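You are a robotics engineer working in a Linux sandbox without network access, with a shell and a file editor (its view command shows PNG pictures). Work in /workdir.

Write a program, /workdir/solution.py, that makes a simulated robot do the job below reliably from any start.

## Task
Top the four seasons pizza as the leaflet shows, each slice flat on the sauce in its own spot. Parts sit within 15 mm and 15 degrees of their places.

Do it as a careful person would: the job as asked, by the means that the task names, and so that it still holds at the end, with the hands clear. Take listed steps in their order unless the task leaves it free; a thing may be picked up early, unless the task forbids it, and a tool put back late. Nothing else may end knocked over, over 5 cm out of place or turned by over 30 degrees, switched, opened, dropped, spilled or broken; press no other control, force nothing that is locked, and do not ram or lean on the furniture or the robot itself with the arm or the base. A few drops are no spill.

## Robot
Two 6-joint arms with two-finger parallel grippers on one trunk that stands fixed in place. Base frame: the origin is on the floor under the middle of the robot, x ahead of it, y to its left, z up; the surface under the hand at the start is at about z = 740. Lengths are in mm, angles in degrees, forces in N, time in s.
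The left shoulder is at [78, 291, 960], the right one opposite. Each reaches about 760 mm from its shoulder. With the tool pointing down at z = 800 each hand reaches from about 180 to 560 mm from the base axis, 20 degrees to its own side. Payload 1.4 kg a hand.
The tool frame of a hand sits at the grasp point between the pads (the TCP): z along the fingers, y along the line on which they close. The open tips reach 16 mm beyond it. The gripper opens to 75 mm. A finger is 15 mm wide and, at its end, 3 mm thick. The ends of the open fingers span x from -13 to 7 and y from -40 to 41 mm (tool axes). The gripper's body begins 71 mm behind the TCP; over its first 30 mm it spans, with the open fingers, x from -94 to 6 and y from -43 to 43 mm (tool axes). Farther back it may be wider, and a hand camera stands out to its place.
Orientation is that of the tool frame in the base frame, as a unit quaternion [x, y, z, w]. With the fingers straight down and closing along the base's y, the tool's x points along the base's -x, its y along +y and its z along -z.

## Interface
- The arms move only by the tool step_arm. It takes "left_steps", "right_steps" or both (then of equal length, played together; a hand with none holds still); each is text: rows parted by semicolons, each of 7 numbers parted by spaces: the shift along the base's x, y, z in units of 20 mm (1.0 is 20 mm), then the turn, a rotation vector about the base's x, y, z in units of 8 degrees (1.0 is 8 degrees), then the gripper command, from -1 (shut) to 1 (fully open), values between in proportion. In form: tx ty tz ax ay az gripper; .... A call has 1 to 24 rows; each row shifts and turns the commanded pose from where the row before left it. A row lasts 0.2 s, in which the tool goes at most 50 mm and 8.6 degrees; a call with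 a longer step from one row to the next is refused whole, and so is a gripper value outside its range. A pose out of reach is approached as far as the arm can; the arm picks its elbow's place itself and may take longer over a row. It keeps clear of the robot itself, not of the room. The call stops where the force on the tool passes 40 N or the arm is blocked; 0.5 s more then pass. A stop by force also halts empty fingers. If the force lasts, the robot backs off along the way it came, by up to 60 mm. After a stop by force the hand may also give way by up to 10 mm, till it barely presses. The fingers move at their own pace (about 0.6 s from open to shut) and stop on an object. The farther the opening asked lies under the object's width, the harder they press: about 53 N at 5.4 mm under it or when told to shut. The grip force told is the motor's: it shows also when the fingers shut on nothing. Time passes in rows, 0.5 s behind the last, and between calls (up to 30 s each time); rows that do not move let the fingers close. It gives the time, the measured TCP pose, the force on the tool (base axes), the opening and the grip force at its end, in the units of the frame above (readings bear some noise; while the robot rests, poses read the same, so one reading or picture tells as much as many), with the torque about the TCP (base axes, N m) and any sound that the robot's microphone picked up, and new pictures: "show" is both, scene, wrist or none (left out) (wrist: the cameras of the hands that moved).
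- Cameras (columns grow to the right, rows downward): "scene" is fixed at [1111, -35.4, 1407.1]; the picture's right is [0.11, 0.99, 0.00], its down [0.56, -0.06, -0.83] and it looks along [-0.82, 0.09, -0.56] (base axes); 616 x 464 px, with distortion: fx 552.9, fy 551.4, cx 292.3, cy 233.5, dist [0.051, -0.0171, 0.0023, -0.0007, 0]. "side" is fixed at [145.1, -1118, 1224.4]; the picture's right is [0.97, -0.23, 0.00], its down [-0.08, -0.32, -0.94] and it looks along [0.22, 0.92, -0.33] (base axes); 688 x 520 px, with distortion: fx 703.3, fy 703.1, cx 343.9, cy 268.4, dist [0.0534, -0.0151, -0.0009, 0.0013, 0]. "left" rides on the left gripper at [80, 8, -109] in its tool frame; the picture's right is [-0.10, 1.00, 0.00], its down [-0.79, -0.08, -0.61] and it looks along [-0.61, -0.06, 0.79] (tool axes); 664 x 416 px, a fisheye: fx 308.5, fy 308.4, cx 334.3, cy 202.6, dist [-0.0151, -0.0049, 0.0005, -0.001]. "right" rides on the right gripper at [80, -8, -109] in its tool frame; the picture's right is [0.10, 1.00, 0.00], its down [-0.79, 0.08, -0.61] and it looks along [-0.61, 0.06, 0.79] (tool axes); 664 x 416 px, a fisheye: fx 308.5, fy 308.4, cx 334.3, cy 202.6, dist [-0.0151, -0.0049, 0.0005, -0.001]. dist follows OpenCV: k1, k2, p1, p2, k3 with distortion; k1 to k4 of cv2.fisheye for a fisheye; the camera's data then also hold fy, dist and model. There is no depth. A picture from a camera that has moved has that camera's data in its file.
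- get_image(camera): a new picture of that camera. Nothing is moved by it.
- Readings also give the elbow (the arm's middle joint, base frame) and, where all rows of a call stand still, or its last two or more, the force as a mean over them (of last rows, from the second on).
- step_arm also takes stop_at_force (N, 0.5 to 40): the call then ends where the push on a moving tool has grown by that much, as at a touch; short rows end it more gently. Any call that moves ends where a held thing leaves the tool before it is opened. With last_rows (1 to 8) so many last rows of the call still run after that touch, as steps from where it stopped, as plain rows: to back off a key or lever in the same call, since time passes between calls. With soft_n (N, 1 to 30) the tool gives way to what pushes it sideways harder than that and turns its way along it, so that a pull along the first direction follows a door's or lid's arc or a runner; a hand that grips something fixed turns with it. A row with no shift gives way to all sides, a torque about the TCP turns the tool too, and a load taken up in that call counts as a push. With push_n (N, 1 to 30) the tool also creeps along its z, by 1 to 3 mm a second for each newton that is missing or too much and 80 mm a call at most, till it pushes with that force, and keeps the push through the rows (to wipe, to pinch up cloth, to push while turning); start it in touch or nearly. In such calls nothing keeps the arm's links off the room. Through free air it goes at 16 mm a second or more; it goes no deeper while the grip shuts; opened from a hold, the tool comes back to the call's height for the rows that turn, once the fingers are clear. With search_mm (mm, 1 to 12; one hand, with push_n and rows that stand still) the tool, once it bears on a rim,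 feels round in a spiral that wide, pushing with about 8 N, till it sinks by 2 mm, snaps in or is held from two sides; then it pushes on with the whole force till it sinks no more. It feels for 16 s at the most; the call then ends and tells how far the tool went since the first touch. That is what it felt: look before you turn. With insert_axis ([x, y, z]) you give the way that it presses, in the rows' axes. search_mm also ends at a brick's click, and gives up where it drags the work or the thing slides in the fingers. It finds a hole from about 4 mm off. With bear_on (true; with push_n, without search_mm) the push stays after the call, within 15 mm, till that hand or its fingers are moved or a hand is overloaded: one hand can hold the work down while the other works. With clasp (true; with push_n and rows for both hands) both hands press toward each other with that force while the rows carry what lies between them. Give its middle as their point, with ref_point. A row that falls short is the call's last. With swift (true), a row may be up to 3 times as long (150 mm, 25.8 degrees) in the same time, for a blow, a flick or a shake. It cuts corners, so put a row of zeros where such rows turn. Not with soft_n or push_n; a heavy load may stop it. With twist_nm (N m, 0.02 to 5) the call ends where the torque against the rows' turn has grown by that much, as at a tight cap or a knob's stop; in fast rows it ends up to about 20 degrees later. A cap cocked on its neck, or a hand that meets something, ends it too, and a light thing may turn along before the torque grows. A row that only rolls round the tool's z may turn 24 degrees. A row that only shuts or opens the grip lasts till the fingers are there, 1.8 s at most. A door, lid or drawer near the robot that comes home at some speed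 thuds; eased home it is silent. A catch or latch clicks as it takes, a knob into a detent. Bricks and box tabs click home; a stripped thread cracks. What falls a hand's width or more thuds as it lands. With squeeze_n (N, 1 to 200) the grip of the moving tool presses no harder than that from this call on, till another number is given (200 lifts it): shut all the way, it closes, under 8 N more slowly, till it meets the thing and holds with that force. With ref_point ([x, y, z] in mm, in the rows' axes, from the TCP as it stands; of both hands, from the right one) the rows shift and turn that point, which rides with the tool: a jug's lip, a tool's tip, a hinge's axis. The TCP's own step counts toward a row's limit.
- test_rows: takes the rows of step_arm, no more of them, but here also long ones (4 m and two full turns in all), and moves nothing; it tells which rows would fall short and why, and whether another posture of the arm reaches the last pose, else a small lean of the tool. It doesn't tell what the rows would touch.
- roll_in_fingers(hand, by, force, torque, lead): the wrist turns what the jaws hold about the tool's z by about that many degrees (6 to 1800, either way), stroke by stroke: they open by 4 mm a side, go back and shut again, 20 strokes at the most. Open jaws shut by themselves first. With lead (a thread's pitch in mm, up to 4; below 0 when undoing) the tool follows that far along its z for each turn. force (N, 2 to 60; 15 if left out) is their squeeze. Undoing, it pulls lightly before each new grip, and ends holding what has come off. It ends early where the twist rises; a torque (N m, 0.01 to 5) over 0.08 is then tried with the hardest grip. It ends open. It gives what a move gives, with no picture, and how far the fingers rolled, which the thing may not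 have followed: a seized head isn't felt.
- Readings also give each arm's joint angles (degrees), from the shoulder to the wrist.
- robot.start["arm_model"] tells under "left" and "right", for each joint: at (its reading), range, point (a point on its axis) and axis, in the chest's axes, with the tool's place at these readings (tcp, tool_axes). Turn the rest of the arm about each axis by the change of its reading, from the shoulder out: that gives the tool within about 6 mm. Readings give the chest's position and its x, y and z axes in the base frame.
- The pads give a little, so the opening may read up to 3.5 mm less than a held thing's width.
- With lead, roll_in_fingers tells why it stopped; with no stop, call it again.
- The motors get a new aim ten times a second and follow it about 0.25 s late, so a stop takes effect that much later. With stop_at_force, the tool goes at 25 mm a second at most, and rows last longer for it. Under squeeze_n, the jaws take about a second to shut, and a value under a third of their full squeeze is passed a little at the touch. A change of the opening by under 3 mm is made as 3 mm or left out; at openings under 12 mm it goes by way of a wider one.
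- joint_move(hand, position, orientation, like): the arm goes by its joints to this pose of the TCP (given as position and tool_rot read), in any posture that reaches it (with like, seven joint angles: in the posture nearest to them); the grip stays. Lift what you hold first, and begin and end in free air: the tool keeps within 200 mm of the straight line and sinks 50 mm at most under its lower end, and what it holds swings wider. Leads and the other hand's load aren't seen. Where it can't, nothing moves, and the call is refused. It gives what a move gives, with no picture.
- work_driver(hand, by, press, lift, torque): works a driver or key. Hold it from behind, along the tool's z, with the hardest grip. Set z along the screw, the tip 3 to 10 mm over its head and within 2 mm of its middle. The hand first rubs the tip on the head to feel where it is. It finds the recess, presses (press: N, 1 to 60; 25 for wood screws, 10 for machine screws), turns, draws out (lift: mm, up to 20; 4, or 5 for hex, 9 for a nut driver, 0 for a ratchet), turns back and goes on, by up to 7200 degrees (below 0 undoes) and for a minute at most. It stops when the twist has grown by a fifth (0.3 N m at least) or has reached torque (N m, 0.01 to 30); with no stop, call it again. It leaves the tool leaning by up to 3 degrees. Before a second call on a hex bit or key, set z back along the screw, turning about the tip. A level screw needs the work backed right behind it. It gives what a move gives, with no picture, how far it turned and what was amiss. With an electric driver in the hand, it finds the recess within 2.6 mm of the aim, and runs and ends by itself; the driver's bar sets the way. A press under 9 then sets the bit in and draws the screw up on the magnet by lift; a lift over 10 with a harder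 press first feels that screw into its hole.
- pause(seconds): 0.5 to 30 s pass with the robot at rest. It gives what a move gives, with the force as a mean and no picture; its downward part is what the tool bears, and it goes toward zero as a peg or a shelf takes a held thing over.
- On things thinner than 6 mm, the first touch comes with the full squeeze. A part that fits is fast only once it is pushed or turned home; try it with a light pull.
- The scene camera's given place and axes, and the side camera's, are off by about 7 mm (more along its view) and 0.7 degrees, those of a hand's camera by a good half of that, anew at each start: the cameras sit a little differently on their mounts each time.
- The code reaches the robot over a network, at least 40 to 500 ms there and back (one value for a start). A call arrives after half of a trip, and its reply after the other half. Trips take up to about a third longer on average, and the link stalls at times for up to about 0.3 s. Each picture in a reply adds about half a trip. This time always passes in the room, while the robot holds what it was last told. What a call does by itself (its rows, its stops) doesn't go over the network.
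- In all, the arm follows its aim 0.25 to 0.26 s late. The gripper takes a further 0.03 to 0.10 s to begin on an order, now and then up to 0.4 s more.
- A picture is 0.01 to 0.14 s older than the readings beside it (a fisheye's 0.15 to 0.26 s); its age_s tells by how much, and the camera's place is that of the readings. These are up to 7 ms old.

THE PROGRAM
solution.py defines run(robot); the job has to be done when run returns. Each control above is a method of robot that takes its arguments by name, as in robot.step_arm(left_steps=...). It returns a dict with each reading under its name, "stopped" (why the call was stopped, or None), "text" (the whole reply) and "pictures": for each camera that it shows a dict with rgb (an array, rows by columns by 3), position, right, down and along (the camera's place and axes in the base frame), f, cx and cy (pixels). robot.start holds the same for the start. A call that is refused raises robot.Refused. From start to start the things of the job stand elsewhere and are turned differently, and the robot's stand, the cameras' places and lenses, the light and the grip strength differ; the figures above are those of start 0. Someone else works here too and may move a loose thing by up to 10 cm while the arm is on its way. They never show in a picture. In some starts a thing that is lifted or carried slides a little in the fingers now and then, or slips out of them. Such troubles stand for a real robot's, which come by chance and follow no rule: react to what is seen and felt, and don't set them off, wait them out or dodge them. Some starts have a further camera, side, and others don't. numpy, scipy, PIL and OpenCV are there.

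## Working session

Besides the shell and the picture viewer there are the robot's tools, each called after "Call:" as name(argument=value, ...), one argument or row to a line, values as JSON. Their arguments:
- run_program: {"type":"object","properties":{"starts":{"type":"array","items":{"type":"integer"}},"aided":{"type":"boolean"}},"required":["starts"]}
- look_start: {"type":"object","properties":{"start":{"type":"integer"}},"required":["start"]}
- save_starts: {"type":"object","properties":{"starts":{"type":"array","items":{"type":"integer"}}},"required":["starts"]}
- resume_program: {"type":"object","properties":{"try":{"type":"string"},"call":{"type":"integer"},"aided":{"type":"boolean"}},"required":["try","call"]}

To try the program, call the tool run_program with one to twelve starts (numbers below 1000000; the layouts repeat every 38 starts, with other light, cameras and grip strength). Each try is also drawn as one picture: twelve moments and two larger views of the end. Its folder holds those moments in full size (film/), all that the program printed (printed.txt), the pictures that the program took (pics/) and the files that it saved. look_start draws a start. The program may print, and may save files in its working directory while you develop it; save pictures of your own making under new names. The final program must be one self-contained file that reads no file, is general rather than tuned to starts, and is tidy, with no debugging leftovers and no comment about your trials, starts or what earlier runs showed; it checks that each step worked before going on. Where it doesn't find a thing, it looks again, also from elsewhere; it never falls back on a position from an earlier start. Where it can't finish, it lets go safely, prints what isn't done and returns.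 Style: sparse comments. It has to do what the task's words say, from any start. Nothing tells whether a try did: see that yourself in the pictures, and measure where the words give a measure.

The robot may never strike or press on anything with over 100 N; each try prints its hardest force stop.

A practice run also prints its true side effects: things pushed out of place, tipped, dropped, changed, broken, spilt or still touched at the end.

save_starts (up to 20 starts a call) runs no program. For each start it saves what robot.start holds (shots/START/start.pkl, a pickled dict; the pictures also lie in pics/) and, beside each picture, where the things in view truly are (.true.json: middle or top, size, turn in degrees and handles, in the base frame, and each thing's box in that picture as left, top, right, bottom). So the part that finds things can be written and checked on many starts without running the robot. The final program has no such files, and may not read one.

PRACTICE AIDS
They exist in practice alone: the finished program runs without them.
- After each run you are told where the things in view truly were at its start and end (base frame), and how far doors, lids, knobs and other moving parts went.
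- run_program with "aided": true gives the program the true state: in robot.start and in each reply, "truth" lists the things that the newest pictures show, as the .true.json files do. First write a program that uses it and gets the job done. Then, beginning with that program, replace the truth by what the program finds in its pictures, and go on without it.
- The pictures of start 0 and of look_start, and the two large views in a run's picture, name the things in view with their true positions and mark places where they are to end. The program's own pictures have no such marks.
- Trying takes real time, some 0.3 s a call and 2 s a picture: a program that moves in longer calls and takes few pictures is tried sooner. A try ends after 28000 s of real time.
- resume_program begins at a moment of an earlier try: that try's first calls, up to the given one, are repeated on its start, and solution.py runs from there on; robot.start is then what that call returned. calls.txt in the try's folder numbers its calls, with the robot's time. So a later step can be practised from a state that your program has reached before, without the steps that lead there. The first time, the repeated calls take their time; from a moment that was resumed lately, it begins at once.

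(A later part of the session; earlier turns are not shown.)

View /workdir/tmp/a.png

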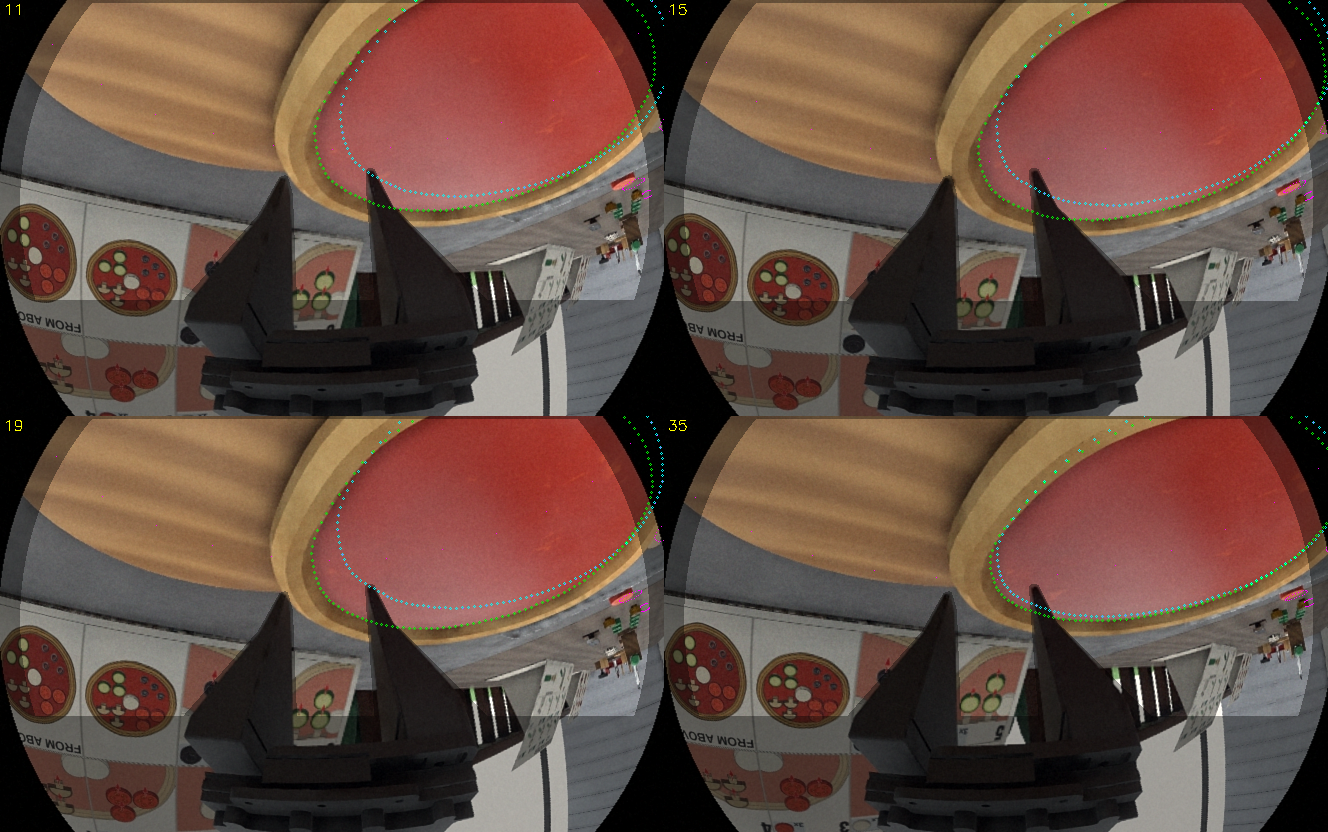

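```bash
cd /workdir; ls; wc -l src/*; cat build.sh
```

```text
__pycache__
build.sh
pics
runs
shots
solution.py
src
src_016
start0
tmp
   87 src/a_geom.py
   76 src/b_arm.py
  177 src/c_view.py
  334 src/d_shapes.py
  268 src/e_world.py
  229 src/f_hand.py
  409 src/g_job.py
   73 src/z_dev.py
 1653 total
#!/bin/sh
# ./build.sh [dev]
cd /workdir; cat src/a_geom.py src/b_arm.py src/c_view.py src/d_shapes.py src/e_world.py src/f_hand.py src/g_job.py > solution.py
[ -n "$1" ] && cat src/z_dev.py >> solution.py
[ -n "$2" ] && cat "$2" >> solution.py
python3 -m py_compile solution.py && wc -l solution.py
```

```bash
cd /workdir; cat src/a_geom.py src/b_arm.py src/c_view.py
```

```text
"""Tops the four seasons pizza as the leaflet shows.  Lengths in mm, base frame."""
import contextlib
import functools

import cv2
import numpy as np
from scipy.linalg import block_diag
from scipy.spatial.transform import Rotation

UP = np.array([0.0, 0.0, 1.0])


def polar(radius, degrees):
    a = np.radians(degrees)
    return np.stack([radius * np.cos(a), radius * np.sin(a)], axis=-1)


def bearing(v):
    return np.degrees(np.arctan2(v[..., 1], v[..., 0]))


def wrap(degrees):
    return (degrees + 180.0) % 360.0 - 180.0


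def turned(points, degrees):
    c, s = polar(1.0, degrees)
    return np.asarray(points) @ np.array([[c, s], [-s, c]])


def lifted(xy, z):
    xy = np.asarray(xy, float)
    return np.concatenate([xy, np.broadcast_to(z, xy.shape[:-1])[..., None]], axis=-1)


def square(half, step):
    ticks = step * np.arange(-int(half / step), int(half / step) + 1)
    return np.stack(np.meshgrid(ticks, ticks, indexing="ij"), axis=-1)


def norm(v):
    return np.linalg.norm(v, axis=-1)


def unit(v):
    return v / np.maximum(norm(v), 1e-9)[..., None]


def spin(vector):
    return cv2.Rodrigues(np.asarray(vector, float))[0]


def spin_of(matrix):
    return Rotation.from_matrix(matrix).as_rotvec()


def moved(pose, step):
    """The pose shifted by step[:3] and turned in place by step[3:] degrees."""
    return pose[0] + step[:3], spin(np.radians(step[3:])) @ pose[1]


def carry(lever):
    """Takes a body's small shift and turn to those of a point `lever` away on it."""
    matrix = np.eye(6)
    matrix[:3, 3:] = np.radians(np.cross(np.eye(3), lever)).T
    return matrix


def step_between(old, new):
    return np.r_[new[0] - old[0], np.degrees(spin_of(new[1] @ np.linalg.inv(old[1])))]


def joined(outer, inner):
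    return outer[0] + outer[1] @ inner[0], outer[1] @ inner[1]


def inverted(pose):
    return -pose[0] @ pose[1], pose[1].T


def placed(pose, points):
    return pose[0] + np.asarray(points) @ pose[1].T


def attitude(yaw, pitch):
    """Tool axes with a level closing line, heading `yaw`, fingers `pitch` ahead of straight down."""
    return spin(UP * np.radians(yaw)) @ spin([0, -np.radians(pitch), 0]) @ np.diag([-1.0, 1.0, -1.0])


class Arm:
    """Kinematics of one arm: as its motors read, and as it truly stands."""

    # Mean and spread of: joint zeros, sag, backlash, tool shift and turn, base shift and turn,
    # and what is left over in the present posture.
    ERROR_MEAN = np.r_[[0] * 6, 0, .05, .05, .04, .04, 0, -.12, 0, 0, -.02, -.06, -.05,
                       0, 0, -3, [0] * 3, 0, 0, -3, 0, -.8, 0, [0] * 6]
    ERROR_SPREAD = np.r_[.5, .6, .6, 3, 2.5, 3.5, 0, [.05] * 4, 0, [.04] * 6,
                         [1.5] * 3, [.4] * 3, 12, 6, 5, [.5] * 3, [.6] * 3, [.1] * 3]
    LINK_KG = np.array([0, 1.4, 1.0, 0.5, 0.4, 0.7])

    def __init__(self, start, side):
        model = start["arm_model"][side]
        chest, axes = np.array(start["chest position"]), np.array(start["chest axes"])
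        self.joints = [i for i, (low, high) in enumerate(model["range"]) if high > low]
        self.rest = np.radians(model["at"])[self.joints]
        self.limits = np.radians(model["range"])[self.joints]
        self.points = np.array(model["point"])[self.joints] @ axes + chest
        self.axes = unit(np.array(model["axis"])[self.joints] @ axes)
        self.tcp = np.array(model["tcp"]) @ axes + chest
        self.tool = Rotation.from_matrix((np.array(model["tool_axes"]) @ axes).T).as_matrix()
        self.foot = self.points[0]

    def forward(self, q):
        R, t, points, axes = np.eye(3), np.zeros(3), [], []
        for point, axis, angle in zip(self.points, self.axes, q - self.rest):
            points.append(R @ point + t)
            axes.append(R @ axis)
            R = R @ spin(axis * angle)
            t = points[-1] - R @ point
        return R @ self.tcp + t, R @ self.tool, np.array(points), np.array(axes)

    def slopes(self, q):
        """The tool's shift and turn for a degree of each joint."""
        t, _, points, axes = self.forward(q)
        return np.vstack([np.radians(np.cross(axes, t - points).T), axes.T])

    @staticmethod
    def sticking(q):
        """Degrees by which friction makes the joints trail their aim."""
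        return np.array([0.17, 0.24 + 0.27 * q[1], 0.26, 0.22, 0.18, 0.2])

    def true_pose(self, q, slack, errors):
        """The tool's pose at these readings; `slack` is the way each joint last turned."""
        zeros, sag, play, at_tool, at_base, rest = errors.reshape(6, 6)
        t, R, points, axes = self.forward(q)
        middles = np.vstack([(points[:3] + points[1:4]) / 2, points[4:], t + R @ [-44, 0, -100]])
        levers = (middles[None] - points[:, None]) @ np.cross(np.eye(3), -0.00981 * UP)
        torques = np.triu(np.einsum("jki,ji->jk", levers, axes)) @ self.LINK_KG
        t, R = self.forward(q + np.radians(zeros + sag * torques + play * slack))[:2]
        lean = spin(np.radians(at_base[3:]))
        t = lean @ (t + R @ at_tool[:3] - self.foot) + self.foot + at_base[:3] + rest[:3]
        return t, spin(np.radians(rest[3:])) @ lean @ R @ spin(np.radians(at_tool[3:]))

    def inverse(self, goal, slack, errors, margin):
        """Readings that truly give a pose, with the elbow bent and off the limits, or None."""
        low, high = self.limits.T + np.radians([[margin], [-margin]])
        low[2] = np.radians(24 + margin)
        heading = bearing(goal[0] - self.foot)
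        roll = wrap(bearing(goal[1][:, 1]) - 90 - heading)
        q = np.radians([heading * self.axes[0, 2], 40, 70, 50, 90, roll * self.axes[5, 2]])
        nearest, weights = np.inf, np.repeat([1, 3.5], 3)
        for count in range(25):
            q = np.clip(q, low, high)
            miss = step_between(self.true_pose(q, slack, errors), goal) * weights
            if norm(miss) < 0.3:
                return q
            if count > 4 and norm(miss) > 0.9 * nearest:
                return None
            nearest = norm(miss)
            J = np.degrees(self.slopes(q)) * weights[:, None]
            step = np.linalg.solve(J.T @ J + 25 * np.eye(6), J.T @ miss)
            q = q + step * min(1.0, 0.5 / abs(step).max())
        return None


# A finger's corners in tool axes, y counted outward from its pad.
NEAR_TIP, FAR_TIP = np.array([7.4, 2.05, 13.35]), np.array([-5.3, 0.0, 16.6])
KNEE, SHOULDER = np.array([8.5, 6.2, -14.7]), np.array([8.7, 20.7, -50.0])
FAR_EDGE = np.array([-48.2, 0.0, -45.0])
PAD, CAMERA_MIDDLE = np.array([1.0, 0.0, 10.0]), np.array([87.0, 0.0, -119.0])


def eye_of(view, pose):
    return placed(inverted(pose), view.pose[0])


def tints(rgb):
    """Log colour: red over green, blue over green, and brightness."""
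    log = np.log(rgb + 6)
    return log[..., 0] - log[..., 1], log[..., 2] - log[..., 1], log.mean(-1)


class View:
    """A picture of a hand's fisheye camera, which stands at `pose`."""

    def __init__(self, picture, pose, gains=1.0):
        self.pose = pose
        self.focal = np.array([picture["f"], picture["fy"]])
        self.middle = np.array([picture["cx"], picture["cy"]])
        self.lens = np.r_[np.array(picture["dist"], float)[::-1], 1.0]
        self.rgb = (picture["rgb"] * gains).astype(np.float32)
        rows, columns = np.indices(self.rgb.shape[:2])
        inside = np.hypot(columns - self.middle[0], rows - self.middle[1]) < 1.02 * self.focal[0]
        self.free = np.pad(inside[3:-3, 3:-3], 3).astype(np.uint8)

    def project(self, points):
        c = (points - self.pose[0]) @ self.pose[1]
        across = np.maximum(norm(c[..., :2]), 1e-9)
        angle = np.minimum(np.arctan2(across, c[..., 2]), 1.5)
        radius = angle * np.polyval(self.lens, angle ** 2)
        return c[..., :2] * (radius / across)[..., None] * self.focal + self.middle

    def sample(self, pixels, image=None):
        image = self.rgb if image is None else image
        grid = np.asarray(pixels, np.float32)
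        shape = grid.shape[:-1]
        values = cv2.remap(image, grid.reshape(-1, shape[-1], 2), None, cv2.INTER_LINEAR)
        return values.reshape(shape + image.shape[2:])

    def shows(self, pixels):
        return self.sample(pixels, self.free) > 0

    def cover(self, points, border=2):
        hull = cv2.convexHull(self.project(points).round().astype(np.int32))
        cv2.fillConvexPoly(self.free, hull, 0)
        cv2.polylines(self.free, [hull], True, 0, 2 * border)

    @contextlib.contextmanager
    def without(self, hulls):
        free = self.free.copy()
        for hull in hulls:
            self.cover(hull)
        yield
        self.free = free

    def cover_gripper(self, tool, opening):
        tip = [NEAR_TIP, NEAR_TIP * [1, 0, 1], FAR_TIP, KNEE, FAR_EDGE]
        root = [KNEE, SHOULDER, [9, 28, -62], [9, 28, -75], [-66, 0, -70], FAR_EDGE]
        for part in (tip, root):
            for side in (1, -1):
                self.cover(placed(tool, (np.array(part) + [0, opening / 2, 0]) * [1, side, 1]))
        self.free[int(self.project(placed(tool, [9, 0, -56]))[1]):] = 0

    def from_above(self, middle, z, half, step=1.0):
        """The level plane z round `middle`: its points, their colours, and which are in sight."""
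        points = middle + square(half, step)
        pixels = self.project(lifted(points, z))
        return points, self.sample(pixels), self.shows(pixels)

    def white_balance(self, middle, z):
        """Gains that make the commonest grey of a level plane neutral."""
        _, colours, seen = self.from_above(middle, z, 300, 6)
        tint, grey = np.stack(tints(colours[seen])[:2], axis=-1), np.zeros(2)
        for radius in (0.3, 0.2, 0.1, 0.06, 0.04):
            alike = tint[norm(tint - grey) < radius]
            grey = np.median(alike, axis=0) if len(alike) else grey
        return np.exp([-grey[0], 0, -grey[1]])

    def edges(self, points, tangents, falling, reach):
        """Where `falling` of the colours drops most steeply across an outline.

        Gives the pixels, the outward normals there, and how far each can be trusted (0 to 1).
        """
        pixels = self.project(points)
        along = unit(self.project(points + 0.1 * tangents) - pixels)
        normals = np.c_[-along[:, 1], along[:, 0]]
        offsets = np.arange(-reach - 2, reach + 2.1, 0.5)
        lines = pixels[:, None] + offsets[:, None] * normals[:, None]
        colours = (self.sample(lines + 0.7 * along[:, None]) + self.sample(lines - 0.7 * along[:, None])) / 2
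        level = falling(colours)
        drop = level[:, :-4] - level[:, 4:]
        before = level[:, :5].max(1, keepdims=True) - np.c_[level[:, :1], level[:, :-5]]
        k = (drop / (1 + np.maximum(before / 25, 0) ** 2)).argmax(1)
        i, last = np.arange(len(k)), drop.shape[1] - 2
        for _ in range(4):
            k = np.clip(k, 1, last)
            k += np.stack([drop[i, k - 1], drop[i, k], drop[i, k + 1]]).argmax(0) - 1
        peaked = (k >= 1) & (k <= last)
        k = np.clip(k, 1, last)
        a, b, c = drop[i, k - 1], drop[i, k], drop[i, k + 1]
        offset = offsets[k + 2] + 0.25 * np.clip((a - c) / np.minimum(a - 2 * b + c, -1e-6), -2, 2)
        found = pixels + offset[:, None] * normals
        return found, normals, np.clip(b / 10 - 0.3, 0, 1) * peaked * self.shows(found)


class Fit:
    """The pose at which a shape's outline best matches a picture, searched from a guess."""

    def __init__(self, view, shape, guess, spread, reaches=(7, 4, 3, 2)):
        self.pose = guess
        prior = np.diag(1 / np.square(spread))
        for reach in reaches:
            local, found, normals, trust = shape.match(view, self.pose, reach)

            def misses(pose):
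                return ((view.project(placed(pose, local)) - found) * normals).sum(1)

            miss = misses(self.pose)
            J = np.array([misses(moved(self.pose, d)) - miss for d in 0.01 * np.eye(6)]).T * 100
            step, away = np.zeros(6), step_between(guess, self.pose)
            for scale in np.geomspace(reach, reach / 4, 5):
                weight = trust / (1 + ((miss + J @ step) / scale) ** 2) / shape.blur ** 2
                self.information = J.T * weight @ J
                step = -np.linalg.solve(self.information + prior, J.T @ (weight * miss) + prior @ away)
            self.pose = moved(self.pose, step)
        miss = miss + J @ step
        self.pull = J.T @ (weight * miss)
        in_sight = view.shows(view.project(placed(self.pose, local)))
        self.sight = in_sight.mean()
        self.support = ((abs(miss) < 1) * np.minimum(2 * trust, 1)).sum() / max(in_sight.sum(), 1)


class Outlined:
    """A shape known by `points` on its outline, their `tangents`, and what is `falling` across it."""

    blur = 0.5

    def outline(self, eye):
        return self.points, self.tangents

    def match(self, view, pose, reach):
        points, tangents = self.outline(eye_of(view, pose))
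        return points, *view.edges(placed(pose, points), tangents @ pose[1].T, self.falling(view, pose), reach)


class Fingers(Outlined):
    def __init__(self, opening):
        pad_tip = NEAR_TIP * [1, 0, 1]
        runs = [(pad_tip, NEAR_TIP, .4, .6, 3), (NEAR_TIP, KNEE, .08, .92, 12),
                (KNEE, SHOULDER, .08, .85, 10), (FAR_TIP, pad_tip, .3, .7, 3),
                (FAR_EDGE, FAR_TIP, .3, .95, 12)]
        points = np.vstack([a + np.linspace(low, high, n)[:, None] * (b - a) for a, b, low, high, n in runs])
        tangents = np.vstack([[unit(a - b)] * n for a, b, _, _, n in runs])
        points[:, 1] += opening / 2
        self.points = np.vstack([points, points * [1, -1, 1]])
        self.tangents = np.vstack([tangents, tangents * [-1, 1, -1]])

    def falling(self, view, pose):
        return lambda colours: -colours.mean(-1)

    def locate(self, view):
        """Their pose in a view whose camera stands at its nominal place in tool axes."""
        pixels = view.project(self.points)
        along = unit(view.project(self.points + 0.1 * self.tangents) - pixels)
        out = 4 * np.c_[-along[:, 1], along[:, 0]]
        shifts = np.mgrid[-16:17:1.5, -16:17:1.5, -8:9:8].reshape(3, -1).T @ view.pose[1].T
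        pixels = view.project(self.points + shifts[:, None])
        contrast = tints(view.sample(pixels + out))[2] - tints(view.sample(pixels - out))[2]
        shift = shifts[np.clip(contrast, -0.3, 0.4).sum(1).argmax()]
        return Fit(view, self, (shift, np.eye(3)), [6, 6, 6, .3, .3, .3], (8, 5, 3, 2, 2))
```

```bash
cd /workdir; cat src/d_shapes.py
```

```text
TABLE, TRAY, BOARD_TOP, SAUCE = 740.0, 744.0, 753.0, 761.0
SINK = 1.0  # of a slice into the sauce
CLEAR = 792.0  # fingertips at this height carry a slice over the crust and the toppings
LOOSE = (8, 8, 8, 5, 5, 15)  # how far a fit may stray from its guess: shift and turn
WORK_AREA = np.array([[165, -520], [780, 640]])
TRUNK_EDGE = np.array([150.0, 840.0])  # x and z


def ring_kernel(inner, outer, step):
    radii = norm(square(outer, step))
    kernel = ((radii >= inner) & (radii <= outer)).astype(np.float32)
    return kernel / kernel.sum()


def filtered(image, kernel):
    return cv2.filter2D(image.astype(np.float32), -1, kernel, borderType=cv2.BORDER_CONSTANT)


def peaks(score, least):
    """Rows and columns of the local maxima, the highest first."""
    score = score.astype(np.float32)
    rows, columns = np.nonzero((score > least) & (score == cv2.dilate(score, np.ones((13, 13)))))
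    order = np.argsort(-score[rows, columns])
    return rows[order], columns[order]


def mean_over(image, seen, kernel):
    """The kernel's mean of the pixels in sight, and their share."""
    share = filtered(seen, kernel)
    return filtered(image * seen[..., None], kernel) / np.maximum(share, 1e-3)[..., None], share


class Disc(Outlined):
    """A round thing known by its size and tint. Its frame sits in the middle of its face."""

    turns = (0,)
    within, beyond = 0.85, 1.5
    least_sight, least_support = 0.5, 0.65
    turn_doubt, sight_range, rise = (2.0, 2.0, 100.0), 450, 0
    channels = np.eye(3, dtype=np.float32)

    def __init__(self, name, radius, face, height, red, blue):
        self.name, self.radius, self.face, self.height = name, radius, face, height
        self.red, self.blue = red, blue
        self.core, self.halo = face - 2, radius + 4
        angles = np.arange(0, 360, 7.5)
        self.footprint = polar(radius, np.arange(0, 360, 5))
        self.points, self.tangents = lifted(polar(face, angles), 0), lifted(polar(1, angles + 90), 0)

    def distance(self, xy):
        return norm(xy) - self.radius

    def colour(self, view, pose, scale):
        """The usual colour along the outline, drawn at this scale."""
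        pixels = view.project(placed(pose, self.outline(eye_of(view, pose))[0] * [scale, scale, 1]))
        colours = view.sample(pixels)[view.shows(pixels)]
        return np.median(colours, axis=0) if len(colours) else np.zeros(3)

    def falling(self, view, pose):
        face = self.colour(view, pose, self.within)
        return lambda colours: -norm(colours - face)

    def tinted(self, face):
        red, blue, _ = tints(face)
        return (red > self.red[0]) & (red < self.red[1]) & (blue > self.blue[0]) & (blue < self.blue[1])

    def contrast(self, log_face, log_ground):
        return norm((log_face - log_ground) @ self.channels)

    def stands_out(self, view, pose):
        face, ground = (self.colour(view, pose, scale) for scale in (self.within, self.beyond))
        return self.tinted(face) * self.contrast(np.log(face + 6), np.log(ground + 6))

    def looks_right(self, view, pose):
        return self.stands_out(view, pose) > 0.1

    def patches(self, view, middle, z, span):
        """Places near `middle` with an even patch of this size and tint, the clearest first."""
        step = max(1.5, self.face / 25)
        points, colours, seen = view.from_above(middle, z, span + self.halo, step)
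        log = np.log(colours + 6)
        squares = norm(log @ self.channels) ** 2
        means, share = mean_over(np.dstack([log, squares]), seen, ring_kernel(0, self.core, step))
        face = means[..., :3]
        mottle = np.sqrt(abs(means[..., 3] - norm(face @ self.channels) ** 2))
        smooth, known = mean_over(log, seen, ring_kernel(0, 1.5 * step, step))
        near = (norm(points - middle) < span) & (norm(points - view.pose[0][:2]) < 1.6 * (view.pose[0][2] - z))
        i, j = np.nonzero(self.tinted(np.exp(face) - 6) & (share > 0.5) & near)
        di, dj = polar(self.halo / step, np.arange(0, 360, 30)[:, None]).round().astype(int).transpose(2, 0, 1)
        around = np.clip(i + di, 0, len(log) - 1), np.clip(j + dj, 0, len(log) - 1)
        known = known[around] > 0.9
        contrast = np.sort(np.where(known, self.contrast(face[i, j], smooth[around]), 0.25), axis=0)
        score = np.zeros(seen.shape, np.float32)
        score[i, j] = (contrast[1:6].mean(0) - 0.5 * mottle[i, j]) * (known.sum(0) > 5)
        return points[peaks(score, 0.04)]

    def align(self, view, pose, span=10):
        """The shift and turn of a rough pose that give the most contrast along the outline."""
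        falling = self.falling(view, pose)
        shifts = lifted(square(span, 2).reshape(-1, 2), 0)
        choices = []
        for turn in self.turns:
            trial = moved(pose, np.r_[0, 0, 0, turn * UP])
            points, tangents = self.outline(eye_of(view, trial))
            inner, outer = (view.project(placed(trial, points + side * np.cross(tangents, UP)) + shifts[:, None])
                            for side in (-2, 2))
            drop = np.clip(falling(view.sample(inner)) - falling(view.sample(outer)), -40, 40)
            score = (drop * view.shows(inner) * view.shows(outer)).sum(1)
            choices.append((score.max(), (trial[0] + shifts[score.argmax()], trial[1])))
        return max(choices, key=lambda choice: choice[0])[1]

    def measure(self, view, guess, spread=LOOSE, reaches=(7, 4, 3, 2)):
        """The fit from a close guess, or None if the picture doesn't bear it out."""
        fit = Fit(view, self, guess, spread, reaches)
        good = fit.sight > self.least_sight and fit.support > self.least_support
        return fit if good and self.looks_right(view, fit.pose) else None

    def bias(self, view, pose):
        """Covariance of the errors that all points of an outline share."""
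        ray = pose[0] - view.pose[0]
        pixel = self.blur * norm(ray) / view.focal[0]
        shift = (0.6 * pixel) ** 2 * (np.eye(3) + np.outer(ray, ray) / self.face ** 2)
        return block_diag(shift, np.diag(np.square(self.turn_doubt)))

    def search(self, view, middle, z, span, tries=4):
        for place in self.patches(view, middle, z, span)[:tries]:
            fit = self.measure(view, self.align(view, (lifted(place, z), np.eye(3))))
            if fit:
                yield fit


class Pale(Disc):
    def contrast(self, log_face, log_ground):
        return (log_face - log_ground)[..., :2].mean(-1)


class Seeds:
    """The five seed chambers in a tomato's face."""

    blur = 0.4
    YELLOW = np.array([-0.2, 1.0, -0.8], np.float32)
    CHAMBER, TURNS = np.array([10.15, 0]), np.arange(0, 360, 72)

    def __init__(self):
        seeds = [-0.5, 2.4], [-0.5, -2.4], [1.8, 0]
        self.template = np.float32(sum(np.exp(-norm(square(5.5, 0.25) - seed) ** 2 / 2.5) for seed in seeds))
        self.grids = lifted([turned(self.CHAMBER + square(9, 0.25), turn) for turn in self.TURNS], 0)
        self.points = lifted(polar(self.CHAMBER[0], np.repeat(self.TURNS, 2)), 0)

    def match(self, view, pose, reach):
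        found, scores = [], []
        for pixels in view.project(placed(pose, self.grids)):
            score = cv2.matchTemplate(view.sample(pixels) @ self.YELLOW, self.template, cv2.TM_CCOEFF_NORMED)
            row, column = np.add(np.unravel_index(score.argmax(), score.shape), len(self.template) // 2)
            found += [pixels[row, column]] * 2
            scores += [score.max()] * 2
        trust = np.clip((np.array(scores) - 0.4) / 0.3, 0, 1) * view.shows(found)
        return self.points, np.array(found), np.tile(np.eye(2), (5, 1)), trust

    def rosettes(self, view, middle, z, span):
        """Places and turns at which a ring shows five even beats of yellow."""
        points, colours, seen = view.from_above(middle, z, span + 25)
        fine, coarse = (mean_over(colours, seen, ring_kernel(0, radius, 1))[0] for radius in (3, 7))
        beats, ring = (fine - coarse) @ self.YELLOW * seen, ring_kernel(8, 13, 1)
        phases = polar(1, 5 * bearing(square(13, 1)))
        wave = np.dstack([filtered(beats, ring * phases[..., k]) for k in (0, 1)])
        score = norm(wave) * np.sqrt(2 / (filtered(beats ** 2, ring) + 1))
        best = peaks(score * (norm(points - middle) < span), 0.5)
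        return zip(points[best], bearing(wave[best]) / 5)


class Tomato(Disc):
    """Its outline is lost against the sauce, where only its seeds tell."""

    SEEDS = Seeds()

    def looks_right(self, view, pose):
        face, ground = (tints(self.colour(view, pose, scale))[0] for scale in (self.within, self.beyond))
        return super().looks_right(view, pose) and ground < min(0.35, face - 0.15)

    def by_seeds(self, view, pose, span, spread, tries):
        for place, turn in list(self.SEEDS.rosettes(view, pose[0][:2], pose[0][2], span))[:tries]:
            turn = wrap(5 * (turn - bearing(pose[1][:, 0]))) / 5
            guess = lifted(place, pose[0][2]), pose[1] @ spin(UP * np.radians(turn))
            fit = Fit(view, self.SEEDS, guess, spread, (4, 3, 3))
            if fit.sight > self.least_sight and fit.support > 0.75 and self.tinted(self.colour(view, fit.pose, 0.85)):
                yield fit

    def measure(self, view, guess, spread=LOOSE):
        return next(self.by_seeds(view, guess, 8, spread, 1), None) or super().measure(view, guess, spread)

    def search(self, view, middle, z, span, tries=4):
        yield from self.by_seeds(view, (lifted(middle, z), np.eye(3)), min(span, 250), LOOSE, tries)
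        yield from super().search(view, middle, z, span, tries)


class Olive(Disc):
    """Dark all over, so its outline takes in the near side down to the foot."""

    blur = 0.9
    beyond, least_support = 1.7, 0.55

    def outline(self, eye):
        facing = np.cross(self.tangents, UP) @ eye > 0
        return self.points - np.where(facing, self.height - 2, 1.5)[:, None] * UP, self.tangents

    def falling(self, view, pose):
        ground = self.colour(view, pose, self.beyond)
        return lambda colours: np.maximum(ground - colours, 0).max(-1)

    def contrast(self, log_face, log_ground):
        return (log_ground - log_face).max(-1) - 0.2

    def looks_right(self, view, pose):
        rings = polar(np.array([[1.2], [2.4], [6.0]]), np.arange(0, 360, 30))
        light = tints(view.sample(view.project(placed(pose, lifted(rings, 0)))))[2]
        return super().looks_right(view, pose) and light[:2].min() < np.percentile(light[2], 25) - 0.12


class Mushroom(Disc):
    """A half round cap toward its x, on a square stem."""

    turns = range(0, 360, 15)
    within, least_support, turn_doubt = 0.3, 0.75, (2.0, 2.0, 2.0)
    channels = np.array([[1.5], [0], [-1.5]], np.float32)
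    EDGE, STEM = -3.5, 13.0

    def __init__(self, *sizes):
        super().__init__(*sizes)
        self.core, self.halo = 8, 26
        stem, angles = self.STEM, np.linspace(-80, 80, 24)
        runs = [([0, 17], [0, 9]), ([-3, stem / 2], [-11, stem / 2]), ([-stem, 4.5], [-stem, -4.5]),
                ([-11, -stem / 2], [-3, -stem / 2]), ([0, -9], [0, -17])]
        points = np.vstack([polar(self.face, angles)] + [np.linspace(a, b, 5) for a, b in runs])
        tangents = np.vstack([polar(1, angles + 90)] + [[unit(np.subtract(b, a))] * 5 for a, b in runs])
        self.points, self.tangents = lifted(points + [self.EDGE, 0], 0), lifted(tangents, 0)
        corners = [[-stem, stem / 2], [-stem, -stem / 2]]
        self.footprint = np.vstack([polar(self.radius, np.arange(-90, 91, 5)), corners]) + [self.EDGE, 0]

    def distance(self, xy):
        xy = xy - [self.EDGE, 0]
        cap = np.maximum(norm(xy) - self.radius, -xy[..., 0])
        return np.minimum(cap, abs(xy + [self.STEM / 2, 0]).max(-1) - self.STEM / 2)


class Wide(Disc):
    """A disc that others hide in part, found by the tint of a band inside its outline."""

    def patches(self, view, middle, z, span):
        points, colours, seen = view.from_above(middle, z, span + self.face + 15, 3.0)
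        own = np.where(self.tinted(colours), 1.0, -self.against) * seen
        inner = filtered(own, ring_kernel(self.face - self.band, self.face, 3.0))
        outer = filtered(own, ring_kernel(self.face + 1, self.face + 15, 3.0))
        score = (inner - np.maximum(outer, -inner)) * (norm(points - middle) < span) * (inner > 0)
        return points[peaks(score, 0.02)][:2]


class Base(Wide):
    """The pizza base, seen by the foot of its crust, whose waves tell how it is turned."""

    least_sight, least_support = 0.25, 0.5
    within, beyond, band, against = 0.97, 1.1, 30, 0.5
    turn_doubt, sight_range, rise = (0.3, 0.3, 0.3), 480, 9

    def __init__(self, *sizes):
        super().__init__(*sizes)
        angles = np.arange(0, 360, 3.0)
        self.points = lifted(polar(self.face + self.waves(angles), angles), 0)
        self.tangents = unit(np.roll(self.points, -1, 0) - np.roll(self.points, 1, 0))

    @staticmethod
    def waves(degrees):
        a = np.radians(degrees)
        return 0.65 * np.cos(5 * a) - 0.25 * np.cos(11 * a) + 0.42 * np.sin(11 * a)

    def distance(self, xy):
        return abs(norm(xy) - 116) - 9.5

    def outline(self, eye):
        bare = np.cross(self.tangents, UP) @ eye - self.face < 0.35 * eye[2]
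        bare[::20] |= ~bare.any()
        return self.points[bare], self.tangents[bare]

    def falling(self, view, pose):
        return lambda colours: colours @ np.array([0.7, -1.5, 0.5])

    def align(self, view, pose, span=10):
        pose = Fit(view, self, super().align(view, pose, span), [15, 15, 20, 5, 5, 0.1], (14, 9, 6, 4)).pose
        points, tangents = self.outline(eye_of(view, pose))
        angles = bearing(points)
        circle = [placed(pose, lifted(polar(self.face + more, angles), 0)) for more in (0, 1)]
        found, normals, trust = view.edges(circle[0], tangents @ pose[1].T, self.falling(view, pose), 4)
        pixels = view.project(circle[0])
        scale = ((view.project(circle[1]) - pixels) * normals).sum(1)
        turns = np.arange(0, 360, 2.0)
        misses = ((found - pixels) * normals).sum(1) - scale * self.waves(angles - turns[:, None])
        smooth = np.c_[scale, polar(scale, angles), polar(scale, 2 * angles)] * trust[:, None]
        misses = misses * trust - misses * trust @ np.linalg.pinv(smooth).T @ smooth.T
        cost = np.log1p((misses / 0.5) ** 2).sum(1)
        return moved(pose, np.r_[0, 0, 0, turns[cost.argmin()] * UP])


class Board(Wide):
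    """Mostly hidden under the base, so that only an arc of it shows."""

    blur = 1.0
    least_sight, least_support = 0.2, 0.6
    within, beyond, band, against = 0.97, 1.05, 15, 1.0

    def falling(self, view, pose):
        return lambda colours: colours[..., 0] - colours[..., 2]

    def measure(self, view, guess):
        return super().measure(view, guess, (12, 12, 6, 1, 1, 1), (10, 6, 4, 3))


BASE = Base("base", 125, 105.6, 8, (0.4, 1.6), (-0.45, 0.15))
BOARD = Board("board", 136, 136, 13, (0.15, 0.58), (-0.9, -0.2))
MOZZARELLA = Pale("mozzarella", 23, 22.4, 13, (-0.07, 0.15), (-0.18, 0.02))
TOMATO = Tomato("tomato", 20, 19.1, 11, (0.22, 1.4), (-0.55, 0.1))
MUSHROOM = Mushroom("mushroom", 20, 18.4, 11, (-0.02, 0.26), (-0.36, -0.04))
COURGETTE = Pale("courgette", 18, 15.5, 11, (-0.22, 0.09), (-0.7, -0.11))
OLIVE = Olive("olive", 9.8, 8.8, 11, (-0.2, 0.45), (-0.25, 0.28))

# The leaflet's steps in their order, with the places it shows: distance and bearing from the
# middle of the base, 0 degrees being up in the leaflet and straight ahead of the robot.
LEAFLET = [(MOZZARELLA, [(0, 0)]),
           (TOMATO, [(47.5, 45), (83.5, 64), (83.5, 26)]),
           (MUSHROOM, [(46.2, -46.6), (82.7, -65.1), (81.9, -26.6)]),
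           (COURGETTE, [(47.5, -135), (83.5, -116), (83.5, -154)]),
           (OLIVE, [(49.5, 135), (84, 112), (84, 135), (84, 158)])]
LEAFLET_UP = 90.0  # in the frame of the base's waves
```

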